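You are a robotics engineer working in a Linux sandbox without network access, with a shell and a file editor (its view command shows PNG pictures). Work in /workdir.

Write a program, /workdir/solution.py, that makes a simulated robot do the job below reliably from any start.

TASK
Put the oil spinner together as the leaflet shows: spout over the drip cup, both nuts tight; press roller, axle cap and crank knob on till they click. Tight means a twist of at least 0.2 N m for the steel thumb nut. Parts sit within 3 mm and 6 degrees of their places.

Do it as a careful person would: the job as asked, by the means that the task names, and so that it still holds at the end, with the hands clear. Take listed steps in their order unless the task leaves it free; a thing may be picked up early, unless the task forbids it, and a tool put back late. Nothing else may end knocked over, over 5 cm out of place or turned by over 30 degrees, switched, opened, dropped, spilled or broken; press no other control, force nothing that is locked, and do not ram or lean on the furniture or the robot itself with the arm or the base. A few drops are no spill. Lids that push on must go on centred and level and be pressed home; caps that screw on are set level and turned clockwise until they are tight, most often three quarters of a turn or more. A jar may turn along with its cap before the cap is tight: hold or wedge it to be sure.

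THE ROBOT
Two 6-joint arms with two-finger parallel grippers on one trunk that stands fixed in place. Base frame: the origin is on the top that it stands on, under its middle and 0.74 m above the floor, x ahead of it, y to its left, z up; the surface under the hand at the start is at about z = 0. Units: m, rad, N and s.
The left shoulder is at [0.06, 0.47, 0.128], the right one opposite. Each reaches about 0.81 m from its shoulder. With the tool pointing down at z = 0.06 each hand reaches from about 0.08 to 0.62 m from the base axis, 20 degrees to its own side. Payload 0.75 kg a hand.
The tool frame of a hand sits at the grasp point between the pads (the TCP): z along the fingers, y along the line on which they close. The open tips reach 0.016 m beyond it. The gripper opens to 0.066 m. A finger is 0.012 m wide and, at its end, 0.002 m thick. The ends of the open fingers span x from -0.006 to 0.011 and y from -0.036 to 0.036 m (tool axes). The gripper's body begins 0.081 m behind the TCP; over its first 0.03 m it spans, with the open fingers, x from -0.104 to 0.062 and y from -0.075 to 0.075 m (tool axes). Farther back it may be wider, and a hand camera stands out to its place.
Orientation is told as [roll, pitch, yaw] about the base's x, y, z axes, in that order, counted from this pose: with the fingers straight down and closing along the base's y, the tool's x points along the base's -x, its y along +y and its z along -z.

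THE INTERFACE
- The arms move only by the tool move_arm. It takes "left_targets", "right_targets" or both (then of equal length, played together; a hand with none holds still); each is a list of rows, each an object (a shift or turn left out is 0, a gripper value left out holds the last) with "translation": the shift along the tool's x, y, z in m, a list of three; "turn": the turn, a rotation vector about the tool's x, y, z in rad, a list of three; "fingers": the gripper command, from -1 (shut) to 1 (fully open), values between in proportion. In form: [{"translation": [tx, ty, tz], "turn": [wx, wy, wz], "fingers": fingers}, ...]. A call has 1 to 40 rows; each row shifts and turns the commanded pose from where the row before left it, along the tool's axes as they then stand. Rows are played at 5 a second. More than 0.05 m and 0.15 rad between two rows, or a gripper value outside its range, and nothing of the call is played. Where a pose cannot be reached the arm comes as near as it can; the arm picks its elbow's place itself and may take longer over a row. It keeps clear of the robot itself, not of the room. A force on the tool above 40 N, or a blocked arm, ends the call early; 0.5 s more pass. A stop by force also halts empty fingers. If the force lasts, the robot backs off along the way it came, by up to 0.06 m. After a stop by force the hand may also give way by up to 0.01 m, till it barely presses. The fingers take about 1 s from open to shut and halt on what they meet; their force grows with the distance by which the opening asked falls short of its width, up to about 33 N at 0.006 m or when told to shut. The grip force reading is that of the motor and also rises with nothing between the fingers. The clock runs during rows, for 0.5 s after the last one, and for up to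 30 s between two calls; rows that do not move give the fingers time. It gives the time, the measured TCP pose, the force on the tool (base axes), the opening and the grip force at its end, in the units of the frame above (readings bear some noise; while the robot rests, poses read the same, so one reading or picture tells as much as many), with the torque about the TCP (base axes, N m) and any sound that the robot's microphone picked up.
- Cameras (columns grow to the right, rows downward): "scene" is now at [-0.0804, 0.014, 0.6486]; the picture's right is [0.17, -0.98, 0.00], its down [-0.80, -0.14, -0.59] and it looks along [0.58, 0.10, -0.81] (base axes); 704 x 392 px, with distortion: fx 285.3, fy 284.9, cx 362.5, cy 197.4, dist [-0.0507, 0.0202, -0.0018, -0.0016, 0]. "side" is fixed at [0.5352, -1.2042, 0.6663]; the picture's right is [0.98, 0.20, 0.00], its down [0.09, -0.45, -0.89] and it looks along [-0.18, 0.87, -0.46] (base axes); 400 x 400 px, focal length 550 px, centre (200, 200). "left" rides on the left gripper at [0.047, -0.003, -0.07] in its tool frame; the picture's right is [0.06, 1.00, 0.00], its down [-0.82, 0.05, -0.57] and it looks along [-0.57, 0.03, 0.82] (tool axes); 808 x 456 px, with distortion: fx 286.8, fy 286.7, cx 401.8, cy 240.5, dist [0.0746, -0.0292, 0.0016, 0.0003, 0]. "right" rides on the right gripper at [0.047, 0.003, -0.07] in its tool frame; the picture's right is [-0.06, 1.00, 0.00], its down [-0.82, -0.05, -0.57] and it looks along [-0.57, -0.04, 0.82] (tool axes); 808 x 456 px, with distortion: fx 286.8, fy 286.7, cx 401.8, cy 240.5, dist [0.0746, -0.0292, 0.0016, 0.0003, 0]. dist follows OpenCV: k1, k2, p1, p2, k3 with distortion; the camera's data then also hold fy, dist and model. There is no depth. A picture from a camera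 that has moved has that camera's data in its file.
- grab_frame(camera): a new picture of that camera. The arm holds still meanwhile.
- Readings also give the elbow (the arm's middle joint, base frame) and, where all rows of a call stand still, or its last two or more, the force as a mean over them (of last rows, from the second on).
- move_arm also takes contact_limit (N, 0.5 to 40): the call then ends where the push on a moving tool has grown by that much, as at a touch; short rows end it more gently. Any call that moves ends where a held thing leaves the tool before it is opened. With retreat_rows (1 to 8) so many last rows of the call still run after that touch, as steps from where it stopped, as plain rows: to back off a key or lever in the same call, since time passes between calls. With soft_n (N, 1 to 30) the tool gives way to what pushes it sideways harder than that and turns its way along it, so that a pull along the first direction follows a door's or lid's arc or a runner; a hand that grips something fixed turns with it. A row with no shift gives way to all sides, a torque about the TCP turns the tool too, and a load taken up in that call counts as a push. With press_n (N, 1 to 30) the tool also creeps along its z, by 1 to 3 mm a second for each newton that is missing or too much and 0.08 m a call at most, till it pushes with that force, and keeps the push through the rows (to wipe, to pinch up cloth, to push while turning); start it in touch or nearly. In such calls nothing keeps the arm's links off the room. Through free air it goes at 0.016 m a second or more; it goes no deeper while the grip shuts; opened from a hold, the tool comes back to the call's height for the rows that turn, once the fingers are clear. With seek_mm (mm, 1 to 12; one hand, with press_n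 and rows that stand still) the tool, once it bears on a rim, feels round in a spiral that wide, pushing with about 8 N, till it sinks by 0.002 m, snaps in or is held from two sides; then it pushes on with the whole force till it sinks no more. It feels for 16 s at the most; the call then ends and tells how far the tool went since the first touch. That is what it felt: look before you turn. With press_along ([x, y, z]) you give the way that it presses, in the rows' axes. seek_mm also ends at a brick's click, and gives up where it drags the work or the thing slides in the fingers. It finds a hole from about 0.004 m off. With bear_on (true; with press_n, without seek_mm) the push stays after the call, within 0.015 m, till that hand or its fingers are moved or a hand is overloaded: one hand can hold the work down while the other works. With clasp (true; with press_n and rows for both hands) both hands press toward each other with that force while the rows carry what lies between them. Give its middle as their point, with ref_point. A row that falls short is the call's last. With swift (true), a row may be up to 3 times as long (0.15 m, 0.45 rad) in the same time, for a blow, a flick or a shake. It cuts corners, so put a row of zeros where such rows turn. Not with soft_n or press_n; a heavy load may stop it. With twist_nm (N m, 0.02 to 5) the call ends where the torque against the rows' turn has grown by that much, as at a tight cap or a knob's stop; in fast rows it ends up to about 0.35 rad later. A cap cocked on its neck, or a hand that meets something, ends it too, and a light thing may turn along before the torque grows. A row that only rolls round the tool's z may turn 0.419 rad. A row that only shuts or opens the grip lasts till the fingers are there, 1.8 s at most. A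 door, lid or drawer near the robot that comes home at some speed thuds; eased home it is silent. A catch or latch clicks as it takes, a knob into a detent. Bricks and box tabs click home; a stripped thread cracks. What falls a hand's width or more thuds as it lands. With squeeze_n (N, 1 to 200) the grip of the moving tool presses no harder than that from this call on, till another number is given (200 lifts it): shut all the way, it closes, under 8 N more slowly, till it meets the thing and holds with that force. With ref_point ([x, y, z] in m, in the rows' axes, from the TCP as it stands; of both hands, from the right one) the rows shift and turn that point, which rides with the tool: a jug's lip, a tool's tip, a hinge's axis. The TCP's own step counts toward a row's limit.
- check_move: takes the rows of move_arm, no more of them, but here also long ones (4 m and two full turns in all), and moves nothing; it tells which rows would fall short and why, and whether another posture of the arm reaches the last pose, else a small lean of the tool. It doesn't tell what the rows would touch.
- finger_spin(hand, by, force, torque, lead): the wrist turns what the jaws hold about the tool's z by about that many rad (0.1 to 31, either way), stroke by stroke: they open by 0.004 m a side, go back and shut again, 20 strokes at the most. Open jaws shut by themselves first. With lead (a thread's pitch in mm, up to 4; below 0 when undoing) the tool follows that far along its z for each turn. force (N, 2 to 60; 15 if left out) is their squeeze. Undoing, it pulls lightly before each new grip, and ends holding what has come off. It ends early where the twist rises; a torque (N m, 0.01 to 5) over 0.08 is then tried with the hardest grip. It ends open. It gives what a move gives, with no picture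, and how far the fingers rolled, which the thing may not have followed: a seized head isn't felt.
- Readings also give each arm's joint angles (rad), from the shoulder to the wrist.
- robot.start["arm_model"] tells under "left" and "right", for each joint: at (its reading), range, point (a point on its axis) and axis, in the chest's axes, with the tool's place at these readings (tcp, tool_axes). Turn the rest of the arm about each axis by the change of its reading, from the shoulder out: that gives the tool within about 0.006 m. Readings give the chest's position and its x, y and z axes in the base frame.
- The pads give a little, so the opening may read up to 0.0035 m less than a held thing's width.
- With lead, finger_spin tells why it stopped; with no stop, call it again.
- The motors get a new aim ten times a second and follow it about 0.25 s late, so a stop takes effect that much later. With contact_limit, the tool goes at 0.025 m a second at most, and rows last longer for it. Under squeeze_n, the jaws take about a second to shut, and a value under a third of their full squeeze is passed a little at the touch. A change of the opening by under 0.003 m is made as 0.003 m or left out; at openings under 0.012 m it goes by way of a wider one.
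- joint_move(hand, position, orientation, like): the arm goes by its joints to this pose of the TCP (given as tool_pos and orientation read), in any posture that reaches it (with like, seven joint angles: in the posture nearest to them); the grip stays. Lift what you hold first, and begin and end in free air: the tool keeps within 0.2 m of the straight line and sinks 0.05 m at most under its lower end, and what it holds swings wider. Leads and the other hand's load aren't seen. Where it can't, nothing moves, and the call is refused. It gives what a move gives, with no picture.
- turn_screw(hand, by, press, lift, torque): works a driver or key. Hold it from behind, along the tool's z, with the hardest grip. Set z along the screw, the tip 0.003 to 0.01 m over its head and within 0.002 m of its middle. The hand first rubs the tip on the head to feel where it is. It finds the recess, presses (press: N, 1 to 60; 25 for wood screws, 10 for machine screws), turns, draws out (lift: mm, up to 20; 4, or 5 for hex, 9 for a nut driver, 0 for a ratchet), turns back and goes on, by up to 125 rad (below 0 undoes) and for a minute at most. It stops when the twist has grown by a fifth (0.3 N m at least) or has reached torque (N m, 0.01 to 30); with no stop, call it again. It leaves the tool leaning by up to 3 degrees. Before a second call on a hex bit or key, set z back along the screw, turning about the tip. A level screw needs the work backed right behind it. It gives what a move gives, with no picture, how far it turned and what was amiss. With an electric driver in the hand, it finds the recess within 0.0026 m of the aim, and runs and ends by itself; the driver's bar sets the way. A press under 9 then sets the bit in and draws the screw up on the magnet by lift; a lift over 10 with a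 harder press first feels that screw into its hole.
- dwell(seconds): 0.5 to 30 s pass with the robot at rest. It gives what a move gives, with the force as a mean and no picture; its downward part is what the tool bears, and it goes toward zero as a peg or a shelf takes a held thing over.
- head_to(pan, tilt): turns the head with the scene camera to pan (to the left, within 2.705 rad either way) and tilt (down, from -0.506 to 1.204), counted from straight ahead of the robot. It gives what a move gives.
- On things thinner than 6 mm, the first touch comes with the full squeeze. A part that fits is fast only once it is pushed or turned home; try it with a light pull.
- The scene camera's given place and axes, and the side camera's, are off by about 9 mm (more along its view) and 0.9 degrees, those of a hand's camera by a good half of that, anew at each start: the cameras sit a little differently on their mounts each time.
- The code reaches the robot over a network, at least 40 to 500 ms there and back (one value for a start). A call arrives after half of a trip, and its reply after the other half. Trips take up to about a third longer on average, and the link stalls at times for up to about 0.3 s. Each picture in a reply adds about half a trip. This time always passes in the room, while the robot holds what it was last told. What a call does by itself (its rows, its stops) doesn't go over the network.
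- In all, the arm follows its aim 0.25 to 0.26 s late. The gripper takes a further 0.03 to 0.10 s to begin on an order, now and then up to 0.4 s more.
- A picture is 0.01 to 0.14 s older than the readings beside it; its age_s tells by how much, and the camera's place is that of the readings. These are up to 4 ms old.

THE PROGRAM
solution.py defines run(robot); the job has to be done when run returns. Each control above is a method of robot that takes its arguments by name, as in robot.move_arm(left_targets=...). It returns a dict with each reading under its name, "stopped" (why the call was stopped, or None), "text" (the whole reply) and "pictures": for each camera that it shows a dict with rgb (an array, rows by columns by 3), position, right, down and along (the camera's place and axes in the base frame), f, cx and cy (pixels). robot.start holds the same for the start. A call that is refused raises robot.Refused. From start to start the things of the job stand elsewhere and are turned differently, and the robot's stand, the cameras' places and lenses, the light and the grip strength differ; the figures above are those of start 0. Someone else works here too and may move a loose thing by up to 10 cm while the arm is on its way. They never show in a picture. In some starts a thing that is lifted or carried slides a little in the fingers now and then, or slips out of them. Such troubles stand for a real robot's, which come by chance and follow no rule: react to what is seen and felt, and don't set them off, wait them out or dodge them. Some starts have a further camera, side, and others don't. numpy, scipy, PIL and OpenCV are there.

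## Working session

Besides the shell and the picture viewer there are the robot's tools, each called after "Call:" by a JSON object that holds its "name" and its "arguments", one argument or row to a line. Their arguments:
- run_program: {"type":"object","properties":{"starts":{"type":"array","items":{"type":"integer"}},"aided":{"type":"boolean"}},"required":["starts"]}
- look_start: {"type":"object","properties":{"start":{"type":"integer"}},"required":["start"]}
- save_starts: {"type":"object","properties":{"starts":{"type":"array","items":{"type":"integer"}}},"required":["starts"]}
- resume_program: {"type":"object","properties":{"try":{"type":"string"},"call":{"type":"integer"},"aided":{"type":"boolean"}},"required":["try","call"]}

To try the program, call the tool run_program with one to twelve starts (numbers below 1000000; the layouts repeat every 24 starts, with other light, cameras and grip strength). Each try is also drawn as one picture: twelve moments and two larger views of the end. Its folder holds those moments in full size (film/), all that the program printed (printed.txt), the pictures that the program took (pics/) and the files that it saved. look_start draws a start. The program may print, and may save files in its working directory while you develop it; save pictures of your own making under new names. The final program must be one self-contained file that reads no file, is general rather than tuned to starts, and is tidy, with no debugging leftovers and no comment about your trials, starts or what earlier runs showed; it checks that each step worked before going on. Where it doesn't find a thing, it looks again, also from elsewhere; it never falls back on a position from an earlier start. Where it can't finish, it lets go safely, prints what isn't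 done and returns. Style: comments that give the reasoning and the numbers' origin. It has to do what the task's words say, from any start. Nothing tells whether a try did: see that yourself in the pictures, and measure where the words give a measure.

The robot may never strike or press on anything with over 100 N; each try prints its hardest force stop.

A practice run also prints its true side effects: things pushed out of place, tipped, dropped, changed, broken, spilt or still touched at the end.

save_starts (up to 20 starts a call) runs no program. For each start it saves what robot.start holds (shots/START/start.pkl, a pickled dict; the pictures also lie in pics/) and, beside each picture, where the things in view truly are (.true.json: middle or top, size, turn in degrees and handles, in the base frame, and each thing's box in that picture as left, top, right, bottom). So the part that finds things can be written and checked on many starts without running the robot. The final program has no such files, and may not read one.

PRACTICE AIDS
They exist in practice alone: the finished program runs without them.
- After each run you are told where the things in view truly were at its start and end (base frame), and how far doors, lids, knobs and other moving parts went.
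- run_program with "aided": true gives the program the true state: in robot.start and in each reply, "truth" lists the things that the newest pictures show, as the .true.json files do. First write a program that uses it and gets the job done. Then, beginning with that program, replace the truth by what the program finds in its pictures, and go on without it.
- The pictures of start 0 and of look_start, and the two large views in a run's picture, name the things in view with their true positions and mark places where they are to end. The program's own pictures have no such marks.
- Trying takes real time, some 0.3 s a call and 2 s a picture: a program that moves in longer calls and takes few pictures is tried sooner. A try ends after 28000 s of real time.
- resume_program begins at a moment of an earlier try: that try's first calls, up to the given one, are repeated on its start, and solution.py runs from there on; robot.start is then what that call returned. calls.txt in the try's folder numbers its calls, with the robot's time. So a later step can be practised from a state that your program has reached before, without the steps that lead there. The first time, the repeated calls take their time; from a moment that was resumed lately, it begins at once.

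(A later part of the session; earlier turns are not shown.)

Call:
{"name": "run_program", "arguments": {
  "starts": [0,10,9,5],
  "aided": true
}}

```text
start 0: the program ran to its end; ended at 809 s after 460 calls; force stops 0; side effects: none; picture: runs/026_start0/film.png
truly, at the start (base frame, m): spinner base middle [0.325, 0.033, 0.084], turned -88.0 degrees; drip cup middle [0.214, -0.328, 0.014], turned -37.0 degrees; bearing bush middle [0.085, -0.231, 0.005], turned 82.0 degrees; spinner drum middle [0.56, 0.294, 0.04], turned 95.0 degrees; spinner basket middle [0.282, 0.298, 0.048], turned -85.0 degrees; spinner lid middle [0.269, 0.484, 0.011], turned 159.0 degrees; spacer sleeve middle [0.13, -0.085, 0.02], turned -131.0 degrees; spacer sleeve middle [0.336, -0.258, 0.02], turned 61.0 degrees; bridge bar middle [0.279, -0.173, 0.021], turned -169.0 degrees; hand wheel middle [0.496, -0.377, 0.013], turned 146.0 degrees; steel thumb nut middle [0.109, -0.173, 0.007], turned -112.0 degrees; steel thumb nut middle [0.472, -0.028, 0.007], turned -40.0 degrees; drive roller middle [0.445, -0.221, 0.009], turned -32.0 degrees; axle cap middle [0.507, -0.239, 0.007], turned 174.0 degrees; crank knob middle [0.407, 0.225, 0.009], turned 86.0 degrees; oil spinner leaflet middle [0.634, -0.01, 0.133], turned -90.0 degrees
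truly, at the end (base frame, m): spinner base middle [0.328, 0.036, 0.084], turned -89.0 degrees; drip cup middle [0.261, 0.036, 0.028], turned -99.0 degrees; bearing bush middle [0.369, 0.036, 0.071], turned 20.0 degrees; spinner drum middle [0.356, 0.036, 0.09], turned -88.0 degrees; spinner basket middle [0.369, 0.036, 0.124], turned -115.0 degrees; spinner lid middle [0.369, 0.035, 0.135], turned 131.0 degrees; spacer sleeve middle [0.368, 0.148, 0.128], turned -85.0 degrees; spacer sleeve middle [0.37, -0.076, 0.128], turned 106.0 degrees; bridge bar middle [0.369, 0.037, 0.168], turned -89.0 degrees; hand wheel middle [0.496, -0.377, 0.013], turned 146.0 degrees; steel thumb nut middle [0.109, -0.173, 0.007], turned -112.0 degrees; steel thumb nut middle [0.368, 0.148, 0.165], turned -148.0 degrees; drive roller middle [0.445, -0.221, 0.009], turned -32.0 degrees; axle cap middle [0.507, -0.239, 0.007], turned 174.0 degrees; crank knob middle [0.407, 0.225, 0.009], turned 86.0 degrees; oil spinner leaflet middle [0.634, -0.01, 0.133], turned -90.0 degrees
Trouble: the drip cup is no longer where it was.
Trouble: the spacer sleeve does not go onto its pin.
Trouble: the fingers did not shut on the nut.
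Trouble: there is no room to turn the nut.
Trouble: there is no room to turn the nut.
Trouble: there is no room to turn the nut.
Trouble: there is no room to turn the nut.
Trouble: there is no room to turn the nut.
Trouble: there is no room to turn the nut.
Traceback (most recent call last):
  File "solution.py", line 2193, in run
    b.persist(b.do,STEPS[k])
    ~~~~~~~~~^^^^^^^^^^^^^^^
  File "solution.py", line 2109, in persist
    raise Mishap(f"it went wrong {ATTEMPTS} times")
<run_path>.Mishap: it went wrong 7 times

start 10: the program ran to its end; ended at 761 s after 374 calls; force stops 0; side effects: none; picture: runs/026_start10/film.png
truly, at the start (base frame, m): spinner base middle [0.382, -0.017, 0.084], turned 2.0 degrees; drip cup middle [0.093, -0.211, 0.014], turned 156.0 degrees; bearing bush middle [0.606, -0.294, 0.005], turned 151.0 degrees; spinner drum middle [0.482, 0.322, 0.04], turned -172.0 degrees; spinner basket middle [0.281, 0.261, 0.048], turned 141.0 degrees; spinner lid middle [0.272, 0.487, 0.011], turned 49.0 degrees; spacer sleeve middle [0.502, -0.34, 0.02], turned 131.0 degrees; spacer sleeve middle [0.154, -0.146, 0.02], turned -170.0 degrees; bridge bar middle [0.533, -0.4, 0.021], turned -175.0 degrees; hand wheel middle [0.395, -0.242, 0.013], turned -9.0 degrees; steel thumb nut middle [0.314, -0.34, 0.007], turned -125.0 degrees; steel thumb nut middle [0.248, -0.472, 0.007], turned -95.0 degrees; drive roller middle [0.205, -0.194, 0.009], turned 7.0 degrees; axle cap middle [0.215, -0.129, 0.007], turned -28.0 degrees; crank knob middle [0.607, 0.421, 0.009], turned -127.0 degrees; oil spinner leaflet middle [0.634, -0.01, 0.133], turned -90.0 degrees
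truly, at the end (base frame, m): spinner base middle [0.382, -0.017, 0.084], turned 2.0 degrees; drip cup middle [0.093, -0.211, 0.014], turned 156.0 degrees; bearing bush middle [0.382, 0.026, 0.102], turned 138.0 degrees; spinner drum middle [0.482, 0.322, 0.04], turned -172.0 degrees; spinner basket middle [0.281, 0.261, 0.048], turned 141.0 degrees; spinner lid middle [0.272, 0.487, 0.011], turned 49.0 degrees; spacer sleeve middle [0.502, -0.34, 0.02], turned 131.0 degrees; spacer sleeve middle [0.154, -0.146, 0.02], turned -170.0 degrees; bridge bar middle [0.533, -0.4, 0.021], turned -175.0 degrees; hand wheel middle [0.395, -0.242, 0.013], turned -9.0 degrees; steel thumb nut middle [0.314, -0.34, 0.007], turned -125.0 degrees; steel thumb nut middle [0.248, -0.472, 0.007], turned -95.0 degrees; drive roller middle [0.205, -0.194, 0.009], turned 7.0 degrees; axle cap middle [0.215, -0.129, 0.007], turned -28.0 degrees; crank knob middle [0.607, 0.421, 0.009], turned -127.0 degrees
Trouble: the bearing bush does not sit in its place.
Trouble: the bearing bush is no longer where it was.
Trouble: the bearing bush is nowhere to be seen.
Trouble: the bearing bush is nowhere to be seen.
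Trouble: the bearing bush is nowhere to be seen.
Trouble: the bearing bush is nowhere to be seen.
Trouble: the bearing bush is nowhere to be seen.
Traceback (most recent call last):
  File "solution.py", line 2193, in run
    b.persist(b.do,STEPS[k])
    ~~~~~~~~~^^^^^^^^^^^^^^^
  File "solution.py", line 2109, in persist
    raise Mishap(f"it went wrong {ATTEMPTS} times")
<run_path>.Mishap: it went wrong 7 times

start 9: the program ran to its end; ended at 739 s after 388 calls; force stops 0; side effects: none; picture: runs/026_start9/film.png
truly, at the start (base frame, m): spinner base middle [0.403, 0.069, 0.084], turned -82.0 degrees; drip cup middle [0.111, -0.074, 0.014], turned -22.0 degrees; bearing bush middle [0.246, -0.04, 0.005], turned 30.0 degrees; spinner drum middle [0.572, 0.307, 0.04], turned 89.0 degrees; spinner basket middle [0.177, 0.208, 0.048], turned -46.0 degrees; spinner lid middle [0.309, 0.477, 0.011], turned -80.0 degrees; spacer sleeve middle [0.424, -0.157, 0.02], turned -120.0 degrees; spacer sleeve middle [0.239, -0.113, 0.02], turned 152.0 degrees; bridge bar middle [0.204, -0.333, 0.021], turned 177.0 degrees; hand wheel middle [0.409, -0.232, 0.013], turned 79.0 degrees; steel thumb nut middle [0.307, -0.273, 0.007], turned -70.0 degrees; steel thumb nut middle [0.519, -0.277, 0.007], turned 82.0 degrees; drive roller middle [0.372, -0.348, 0.009], turned 93.0 degrees; axle cap middle [0.169, -0.2, 0.007], turned 10.0 degrees; crank knob middle [0.48, 0.436, 0.009], turned -170.0 degrees; oil spinner leaflet middle [0.634, -0.01, 0.133], turned -90.0 degrees
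truly, at the end (base frame, m): spinner base middle [0.408, 0.073, 0.084], turned -85.0 degrees; drip cup middle [0.342, 0.068, 0.028], turned 43.0 degrees; bearing bush middle [0.449, 0.076, 0.071], turned 35.0 degrees; spinner drum middle [0.437, 0.075, 0.09], turned -85.0 degrees; spinner basket middle [0.449, 0.077, 0.124], turned -43.0 degrees; spinner lid middle [0.45, 0.077, 0.135], turned -119.0 degrees; spacer sleeve middle [0.439, 0.189, 0.128], turned 155.0 degrees; spacer sleeve middle [0.459, -0.034, 0.128], turned 127.0 degrees; bridge bar middle [0.449, 0.077, 0.168], turned -85.0 degrees; hand wheel middle [0.409, -0.232, 0.013], turned 79.0 degrees; steel thumb nut middle [0.307, -0.273, 0.007], turned -70.0 degrees; steel thumb nut middle [0.439, 0.189, 0.165], turned -40.0 degrees; drive roller middle [0.372, -0.348, 0.009], turned 93.0 degrees; axle cap middle [0.169, -0.2, 0.007], turned 10.0 degrees; crank knob middle [0.48, 0.436, 0.009], turned -170.0 degrees; oil spinner leaflet middle [0.634, -0.01, 0.133], turned -90.0 degrees
Trouble: the basket is no longer where it was.
Trouble: the fingers did not shut on the nut.
Trouble: there is no room to turn the nut.
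Trouble: there is no room to turn the nut.
Trouble: there is no room to turn the nut.
Trouble: there is no room to turn the nut.
Trouble: there is no room to turn the nut.
Trouble: there is no room to turn the nut.
Traceback (most recent call last):
  File "solution.py", line 2193, in run
    b.persist(b.do,STEPS[k])
    ~~~~~~~~~^^^^^^^^^^^^^^^
  File "solution.py", line 2109, in persist
    raise Mishap(f"it went wrong {ATTEMPTS} times")
<run_path>.Mishap: it went wrong 7 times

start 5: the program ran to its end; ended at 686 s after 317 calls; force stops 0; side effects: none; picture: runs/026_start5/film.png
truly, at the start (base frame, m): spinner base middle [0.242, 0.029, 0.084], turned -20.0 degrees; drip cup middle [0.235, -0.247, 0.014], turned -129.0 degrees; bearing bush middle [0.395, -0.278, 0.005], turned 21.0 degrees; spinner drum middle [0.565, 0.355, 0.04], turned -33.0 degrees; spinner basket middle [0.28, 0.26, 0.048], turned 85.0 degrees; spinner lid middle [0.228, 0.488, 0.011], turned 122.0 degrees; spacer sleeve middle [0.113, -0.265, 0.02], turned 64.0 degrees; spacer sleeve middle [0.173, -0.181, 0.02], turned 122.0 degrees; bridge bar middle [0.472, -0.237, 0.021], turned -83.0 degrees; hand wheel middle [0.37, -0.175, 0.013], turned -70.0 degrees; steel thumb nut middle [0.171, -0.376, 0.007], turned 127.0 degrees; steel thumb nut middle [0.343, -0.424, 0.007], turned -173.0 degrees; drive roller middle [0.491, 0.079, 0.009], turned -157.0 degrees; axle cap middle [0.115, -0.339, 0.007], turned -26.0 degrees; crank knob middle [0.424, 0.3, 0.009], turned -135.0 degrees; oil spinner leaflet middle [0.627, -0.009, 0.133], turned -91.0 degrees
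truly, at the end (base frame, m): spinner base middle [0.242, 0.029, 0.084], turned -20.0 degrees; drip cup middle [0.235, -0.247, 0.014], turned -129.0 degrees; bearing bush middle [0.395, -0.278, 0.005], turned 21.0 degrees; spinner drum middle [0.565, 0.355, 0.04], turned -33.0 degrees; spinner basket middle [0.28, 0.26, 0.048], turned 85.0 degrees; spinner lid middle [0.228, 0.488, 0.011], turned 122.0 degrees; spacer sleeve middle [0.113, -0.265, 0.02], turned 64.0 degrees; spacer sleeve middle [0.173, -0.181, 0.02], turned 122.0 degrees; bridge bar middle [0.472, -0.237, 0.021], turned -83.0 degrees; hand wheel middle [0.37, -0.175, 0.013], turned -70.0 degrees; steel thumb nut middle [0.171, -0.376, 0.007], turned 127.0 degrees; steel thumb nut middle [0.343, -0.424, 0.007], turned -173.0 degrees; drive roller middle [0.491, 0.079, 0.009], turned -157.0 degrees; axle cap middle [0.115, -0.339, 0.007], turned -26.0 degrees; crank knob middle [0.424, 0.3, 0.009], turned -135.0 degrees
Trouble: the sights of the base do not agree.
Trouble: the sights of the base do not agree.
Trouble: the sights of the base do not agree.
Trouble: the sights of the base do not agree.
Trouble: the sights of the base do not agree.
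Trouble: the sights of the base do not agree.
Trouble: the sights of the base do not agree.

    b.persist(b.survey,[s.part for s in STEPS]);note('surveyed',b.link.reply['time_s'],'cpu',time.process_time())
    ~~~~~~~~~^^^^^^^^^^^^^^^^^^^^^^^^^^^^^^^^^^
  File "solution.py", line 2109, in persist
    raise Mishap(f"it went wrong {ATTEMPTS} times")
<run_path>.Mishap: it went wrong 7 times
```

```bash
cd /workdir; ls; ls runs | tail -20; wc -l src/*.py; cat src/a_head.py src/b_shapes.py
```

```text
build.py
dev
pics
runs
shots
solution.py
src
start0
013_start0
014_start0
015_start0
016_start0
017_start0
018_start0
019_start0
020_start0
021_start0
021_start10
022_start0
022_start10
023_start0
023_start10
024_start10
025_start10
026_start0
026_start10
026_start5
026_start9
   115 src/a_head.py
   254 src/b_shapes.py
   160 src/c_vision.py
   230 src/d_find.py
   247 src/e_arm.py
   322 src/f_plan.py
   298 src/g_bench.py
   484 src/h_job.py
  2110 total
"""Puts the oil spinner together.

The leaflet's order: bush and cup, drum, basket, lid, two sleeves, bar, two nuts, wheel and roller, cap and knob.

The holes leave about half a millimetre of play, while the arms' readings are off by millimetres and degrees.
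So each arm first measures its own errors by looking at the spinner's base from several sides. After that every
part is measured by the hand's camera on the table, in the fingers and in its place, by fitting its outline
to the picture. A part that one grip cannot take all the way is set down and taken again, by either hand.

Frames are 4 x 4 matrices, in metres; shapes are given in millimetres.
"""
from dataclasses import dataclass, field
from functools import cached_property

import cv2
import numpy as np
from scipy.optimize import least_squares
from scipy.spatial import ConvexHull, cKDTree
from scipy.spatial.transform import Rotation

MM = 1e-3
DEG = np.pi / 180
EYE = np.eye(4)
X, Y, Z = 0, 1, 2


class Mishap(Exception):
    """A step went wrong in a way that looking again and starting it anew may mend."""


# ---------------------------------------------------------------- frames

def frame(turn=np.eye(3), place=(0, 0, 0)):
    result = np.eye(4)
    result[:3, :3], result[:3, 3] = turn, place
    return result


def shift(x=0.0, y=0.0, z=0.0):
    """A shift, or an array of them."""
    place = np.stack(np.broadcast_arrays(x, y, z), -1)
    result = np.tile(EYE, place.shape[:-1] + (1, 1))
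    result[..., :3, 3] = place
    return result


def spin(axis, angle):
    """A turn about a coordinate axis, or an array of them."""
    result = np.tile(EYE, np.shape(angle) + (1, 1))
    i, j = (axis + 1) % 3, (axis + 2) % 3
    result[..., i, i] = result[..., j, j] = np.cos(angle)
    result[..., j, i], result[..., i, j] = np.sin(angle), -np.sin(angle)
    return result


def nudge(step):
    """The frame of a rotation vector followed by a shift (six numbers)."""
    return frame(Rotation.from_rotvec(step[:3]).as_matrix(), step[3:])


def step_of(pose):
    """The inverse of nudge, also for an array of frames."""
    return np.concatenate([Rotation.from_matrix(pose[..., :3, :3]).as_rotvec(), pose[..., :3, 3]], -1)


def inv(pose):
    result = np.zeros_like(pose)
    result[..., :3, :3] = np.swapaxes(pose[..., :3, :3], -1, -2)
    result[..., :3, 3:] = -result[..., :3, :3] @ pose[..., :3, 3:]
    result[..., 3, 3] = 1
    return result


def apply(pose, points):
    """Points (n x 3, or a single one) carried by a frame or by each of an array of frames."""
    points = np.asarray(points, float)
    moved = np.atleast_2d(points) @ np.swapaxes(pose[..., :3, :3], -1, -2) + pose[..., None, :3, 3]
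    return moved[..., 0, :] if points.ndim == 1 else moved


def about(point, motion):
    """The motion, given in the room's axes, with its turn centred on the point."""
    return shift(*point) @ motion @ shift(*-np.asarray(point))


def length(vectors):
    return np.linalg.norm(vectors, axis=-1)


def unit(vectors):
    return vectors / (length(vectors)[..., None] + 1e-12)


def span(low, high, step):
    """Evenly spaced values with both ends, at most one step apart."""
    return np.linspace(low, high, max(int(np.ceil((high - low) / step - 1e-9)), 1) + 1)


def grid(*axes):
    return [values.ravel() for values in np.meshgrid(*axes, indexing="ij")]


def yaw_of(pose):
    return np.arctan2(pose[1, 0], pose[0, 0])


def flattened(pose):
    """The pose as it would stand on the table."""
    return shift(*pose[:2, 3]) @ spin(Z, yaw_of(pose))


def lean_of(pose):
    return np.arccos(np.clip(pose[2, 2], -1, 1))


# ---------------------------------------------------------------- shapes

def ring(radius, height, count):
    """Points of a level circle and its tangents."""
    angle = np.arange(count) * 2 * np.pi / count
    cos, sin, flat = np.cos(angle), np.sin(angle), np.zeros(count)
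    return np.c_[radius * cos, radius * sin, flat + height], np.c_[-sin, cos, flat]


def line(start, end, density):
    """Points of a straight edge and its tangents."""
    count = int(np.clip(length(end - start) * density, 3, 60))
    return np.linspace(start, end, count), np.tile(unit(end - start), (count, 1))


class Tube:
    """An upright cylinder, perhaps bored or tapered.

    edges names those that show well in pictures: t and b for the outer rims at top and bottom, i and j for
    the bore's, s for the two sides. A rounded rim shows further in, by the bevel.
    """

    def __init__(self, radius, bottom, top, edges="tsb", bore=0.0, foot=None, bevel=0.0, at=(0, 0, 0), turn=EYE):
        self.radius, self.bottom, self.top = radius * MM, bottom * MM, top * MM
        self.bore, self.bevel, self.foot = bore * MM, bevel * MM, (foot or radius) * MM
        self.edges, self.pose = edges, shift(*np.array(at) * MM) @ turn
        self.ball = np.array([0, 0, (top + bottom) / 2, np.hypot(radius, (top - bottom) / 2)]) * MM

    def outline(self, eye, density):
        rims = {"t": (self.radius - self.bevel, self.top - self.bevel), "i": (self.bore, self.top),
                "b": (self.foot - self.bevel, self.bottom + self.bevel), "j": (self.bore, self.bottom)}
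        found = [ring(radius, height, int(np.clip(2 * np.pi * radius * density, 12, 120)))
                 for key, (radius, height) in rims.items() if key in self.edges]
        level = self.foot + (self.radius - self.foot) * (eye[Z] - self.bottom) / (self.top - self.bottom)
        if "s" in self.edges and abs(level) < length(eye[:2]):
            for side in (-1, 1):
                angle = np.arctan2(eye[Y], eye[X]) + side * np.arccos(level / length(eye[:2]))
                out = np.array([np.cos(angle), np.sin(angle), 0])
                low, high = self.foot * out + [0, 0, self.bottom], self.radius * out + [0, 0, self.top]
                found.append(line(0.92 * low + 0.08 * high, 0.08 * low + 0.92 * high, density))
        return found

    def hides(self, eye, points):
        slack = 0.25 * MM + 1.2 * self.bevel    # keeps a shape from hiding its own edges
        ray = points - eye
        rise = np.where(abs(ray[:, Z]) < 1e-9, 1e-9, ray[:, Z])
        ends = np.sort([(self.bottom + slack - eye[Z]) / rise, (self.top - slack - eye[Z]) / rise], axis=0)
        first, last = np.maximum(ends[0], 0), np.minimum(ends[1], 1)
        nearest = np.clip(-(ray[:, :2] @ eye[:2]) / (length(ray[:, :2]) ** 2 + 1e-12), first, last)
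        at_first, at_last, closest = (length(eye[:2] + t[:, None] * ray[:, :2]) for t in (first, last, nearest))
        in_bore = np.maximum(at_first, at_last) < self.bore + slack if self.bore else False
        return (first < last) & (closest < min(self.radius, self.foot) - slack) & np.logical_not(in_bore)

    def surface(self, step):
        rings = [(np.interp(z, (self.bottom, self.top), (self.foot, self.radius)), z)
                 for z in span(self.bottom, self.top, step)]
        rings += [(radius, self.top) for radius in span(self.bore, self.radius, step)[:-1]]
        return np.vstack([ring(radius, z, max(int(2 * np.pi * radius / step), 6))[0] for radius, z in rings])


class Slab:
    """A plate with a convex plan, corners anticlockwise. Its edges are used short of the rounded corners."""

    def __init__(self, corners, bottom, top, edges="t", corner=2.0, pose=EYE):
        self.corners, self.bottom, self.top = np.array(corners) * MM, bottom * MM, top * MM
        self.edges, self.corner, self.pose = edges, corner * MM, pose
        self.ahead = unit(np.roll(self.corners, -1, 0) - self.corners)
        out = np.c_[self.ahead[:, Y], -self.ahead[:, X], np.zeros(len(corners))]
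        self.normals = np.vstack([out, (0, 0, 1), (0, 0, -1)])
        self.offsets = np.r_[(out[:, :2] * self.corners).sum(1), self.top, -self.bottom]
        middle = self.corners.mean(0)
        self.ball = np.r_[middle, self.top, length(self.corners - middle).max() + self.top - self.bottom]

    def outline(self, eye, density):
        starts = self.corners + self.corner * self.ahead
        ends = np.roll(self.corners, -1, 0) - self.corner * self.ahead
        return [line(np.r_[start, z], np.r_[end, z], density) for start, end in zip(starts, ends)
                for key, z in (("t", self.top), ("b", self.bottom)) if key in self.edges]

    def hides(self, eye, points):
        rate = (points - eye) @ self.normals.T + 1e-12
        crossing = (self.offsets - 0.3 * MM - self.normals @ eye) / rate
        return np.where(rate < 0, crossing, 0).max(1).clip(0) < np.where(rate > 0, crossing, 1).min(1).clip(None, 1)

    def surface(self, step):
        plan = np.column_stack(grid(*map(span, self.corners.min(0), self.corners.max(0), (step, step))))
        plan = plan[(plan @ self.normals[:-2, :2].T <= self.offsets[:-2] + 1e-6).all(1)]
        return np.vstack([np.c_[plan, np.full(len(plan), z)] for z in (self.bottom, self.top)])


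class Wire:
    """A straight edge that hides nothing."""

    pose, ball = EYE, np.zeros(4)

    def __init__(self, start, end):
        self.start, self.end = np.array(start) * MM, np.array(end) * MM

    def outline(self, eye, density):
        return [line(self.start, self.end, density)]

    def hides(self, eye, points):
        return np.zeros(len(points), bool)


class Body:
    """A rigid set of shapes. Each has a frame, and a ball (middle and radius) that encloses it."""

    def __init__(self, *shapes):
        self.shapes = [(shape, shape.pose) for shape in shapes]

    def joined(self, others):
        """This body with others, each given with its frame."""
        result = Body()
        result.shapes = self.shapes + [(shape, pose @ own) for body, pose in others for shape, own in body.shapes]
        return result

    def outline(self, eye, density):
        """The points of the edges that the eye sees, and their tangents."""
        found = [(apply(pose, points), tangents @ pose[:3, :3].T)
                 for (shape, pose), own_eye in zip(self.shapes, apply(self.backs, eye))
                 for points, tangents in shape.outline(own_eye, density)]
        points, tangents = (np.vstack(column) for column in zip(*found))
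        seen = ~self.hides(eye, points)
        return points[seen], tangents[seen]

    def hides(self, eye, points):
        hidden = np.zeros(len(points), bool)
        if self.shapes and len(points):
            to_balls = self.balls[:, :3] - eye
            in_line = unit(points - eye) @ to_balls.T > np.sqrt(abs(length(to_balls) ** 2 - self.balls[:, 3] ** 2))
            in_line |= length(to_balls) < self.balls[:, 3]
            for k in np.flatnonzero(in_line.any(0)):
                some, back = in_line[:, k], self.backs[k]
                hidden[some] |= self.shapes[k][0].hides(apply(back, eye), apply(back, points[some]))
        return hidden

    @cached_property
    def backs(self):
        return inv(np.array([pose for _, pose in self.shapes]))

    @cached_property
    def balls(self):
        return np.array([[*pose[:3, :3] @ shape.ball[:3] + pose[:3, 3], shape.ball[3]] for shape, pose in self.shapes])

    def surface(self, step):
        return np.vstack([apply(pose, shape.surface(step)) for shape, pose in self.shapes])

    @cached_property
    def cloud(self):
        """Points on the surface, closer together than a finger is wide."""
        return self.surface(7 * MM)


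def box(x0, x1, y0, y1):
    return [(x0, y0), (x1, y0), (x1, y1), (x0, y1)]


# ---------------------------------------------------------------- the parts

# All sizes were measured by fitting these shapes to close pictures of the parts. A part's frame lies under its
# axis as it stands. The base's frame lies under the centre pin, x towards the wheel's side, the cup towards -y.
POST, AXLE, CRANK, CUP_RING = 112.0, 51.4, 29.1, -108.4

BASE = Body(
    Slab([(-40, -141.8), (40, -141.8), (129.6, -50), (129.6, 59.7), (-129.6, 59.7), (-129.6, -50)], 0, 12.6, corner=12),
    Slab(box(-100.4, -43.7, -70.4, -45.7), 14, 14.1),                                   # label
    Tube(24.2, 14, 15.9, "t", at=(0, CUP_RING, 0)),
    Tube(42, 14, 47, ""), Tube(50, 47, 49.5, "t"),                                      # pedestal
    Tube(12.5, 49.5, 63.4, "t"), Tube(4, 63.4, 101, "s"),                               # collar and centre pin
    *[shape for side in (-1, 1) for shape in (
        Tube(8.5, 14, 107.2, "ts", at=(side * POST, 0, 0)),                             # post
        Tube(3.9, 107.2, 168, "s", at=(side * POST, 0, 0)),                             # its stud
        Tube(3.1, 29, 65, "s", at=(side * 10.2, -76.8, 0)))])                           # fork for the spout

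# The leaflet leans back from its foot edge (its frame, x away from the robot); its stand ends 193 mm behind.
LEAFLET = Body(Slab(box(0, 308, -210, 210), -1, 0, pose=shift(z=5 * MM) @ spin(Y, -59 * DEG)))
LEAFLET_DEPTH = 193 * MM

UPRIGHT, LYING, UPTURNED = 0.0, 90 * DEG, 180 * DEG
HEADINGS = np.arange(0, 360, 15) * DEG
AT_AXIS = tuple((0, 0, heading) for heading in HEADINGS)
AT_DRUM_WALL = tuple((69 * np.cos(a), 69 * np.sin(a), a + side * 90 * DEG) for a in HEADINGS for side in (-1, 1))
ACROSS_BAR = tuple((x, 0, heading) for x in (0, 20, -20) for heading in (0, 180 * DEG))


@dataclass(eq=False)
class Part:
    name: str
    body: Body                  # its first shape has the part's colour
    colour: str
    width: float                # mm between the pads
    floor: float                # mm above the part's foot that the fingertips go down to
    grips: tuple = AT_AXIS      # where in its plan the pads may close (mm), and the hand's heading there
    rests: tuple = (UPRIGHT,)   # the leans at which it can rest on the table, the usual one first
    mark: Body = None           # the detail that tells which way it faces
    turns: tuple = ()           # the turns that change nothing but the mark's place
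    is_round: bool = True       # whether its turn about its own axis is of no account
    squeeze: float = 200.0      # N; 200 is the gripper's full force
    pad: float = 4.0            # mm along the tool's x at which it is held; the pads' middle unless it has to spin

    @cached_property
    def height(self):
        return self.body.cloud[:, Z].max()

    @cached_property
    def radius(self):
        return length(self.body.cloud[:, :2]).max()

    @cached_property
    def face(self):
        """Points on the coloured shape."""
        return Body(self.body.shapes[0][0]).surface(max(self.radius / 8, 2.5 * MM))

    def resting(self, lean):
        """The part's frame as it rests with that lean, its middle over the origin."""
        pose = spin(Y, lean) @ shift(z=-self.height / 2)
        return shift(z=-apply(pose, self.body.cloud)[:, Z].min()) @ pose


ANY_YAW, HALF_TURN = spin(Z, np.arange(0, 360, 1.5) * DEG), spin(Z, np.r_[0, np.pi])
SPOUT = Tube(6, 72, 96, "ts", at=(0, 0, 8), turn=spin(X, 90 * DEG))
AXLE_PIN = Tube(4, 10, 41, "ts", bevel=0.5, at=(AXLE, 0, 0))
CRANK_PIN = Tube(3, 11.2, 25, "ts", bevel=0.5, at=(CRANK, 0, 0))


def end_over_end(height):
    return np.array([EYE, shift(z=height * MM) @ spin(Y, np.pi)])


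def push_on(name, radius, height, bevel, bore, colour, floor, rests=(UPRIGHT, LYING)):
    """A cylinder with a blind hole in its foot. The hood round the mark keeps grazing views of it from counting."""
    return Part(name, Body(Tube(radius, 0, height, bevel=bevel)), colour, 2 * radius, floor, rests=rests,
                mark=Body(Tube(bore, 0, 0.1, "b"), Tube(40, -3, 3, "", bore + 4.5)), turns=end_over_end(height))


BUSH = Part("bearing bush", Body(Tube(11, 0, 10, "tsbij", 4.45, bevel=0.2)), "white", 22, 2, rests=(UPRIGHT, LYING))
CUP = Part("drip cup", Body(Tube(25, 0, 28, "tib", 23.8, foot=20.85), Tube(20.8, 0, 2, "")), "yellow", 49, 14, squeeze=8)
DRUM = Part("drum", Body(Tube(70, 0, 80, "tis", 67.9), Tube(69, 0, 2, "", 13.3), Tube(16.5, 2, 13.1, "ti", 13.3), SPOUT),
            "steel", 2, 58, AT_DRUM_WALL, mark=Body(SPOUT), turns=ANY_YAW, is_round=False)
BASKET = Part("basket", Body(Tube(58, 0, 44.6, "tisb", 54.8), Tube(57, 0, 2, ""), Tube(9, 2, 44.6, "ts"),
                             Tube(4, 44.6, 96, "ts", bevel=0.5)), "orange", 8, 72)
LID = Part("lid", Body(Tube(15, 9.5, 21.3, "tsbi", 4.95, bevel=0.3), Tube(72, 6, 9, "t", 4.95), Tube(66, 0, 6, "", 64)),
           "black", 29.6, 11.5)
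SLEEVE = Part("spacer sleeve", Body(Tube(9, 0, 40, "tsbij", 4.45, bevel=0.2)), "black", 18, 22, rests=(UPRIGHT, LYING))
BAR = Part("bridge bar", Body(Slab(box(-128, 128, -18, 18), 0, 10, "tb", 3), AXLE_PIN,
                              *[Tube(radius, 9.9, 10, "t", at=(x, 0, 0)) for x, radius in ((-POST, 4.5), (0, 5.2), (POST, 4.5))]),
           "green", 36, 1.5, ACROSS_BAR, mark=Body(AXLE_PIN), turns=HALF_TURN, is_round=False)
NUT = Part("thumb nut", Body(Tube(12.6, 4, 14, "tsbi", 4.3), Tube(8, 0, 4, "", 4.3)), "steel", 25.2, 4, pad=0)
WHEEL = Part("hand wheel", Body(Tube(37.2, 0, 11.2, "t"), Tube(40, 2.6, 9.4, "tb"), Tube(9.9, 11.2, 22, "tis", 4.43), CRANK_PIN),
             "red", 19.8, 13, mark=Body(CRANK_PIN), turns=ANY_YAW, is_round=False)
ROLLER = push_on("drive roller", 11, 18, 0.3, 4, "blue", 5)
CAP = push_on("axle cap", 9, 13, 0.6, 4, "white", 3)
KNOB = push_on("crank knob", 9, 36, 0.6, 3.1, "tan", 16, rests=(LYING, UPRIGHT))
```

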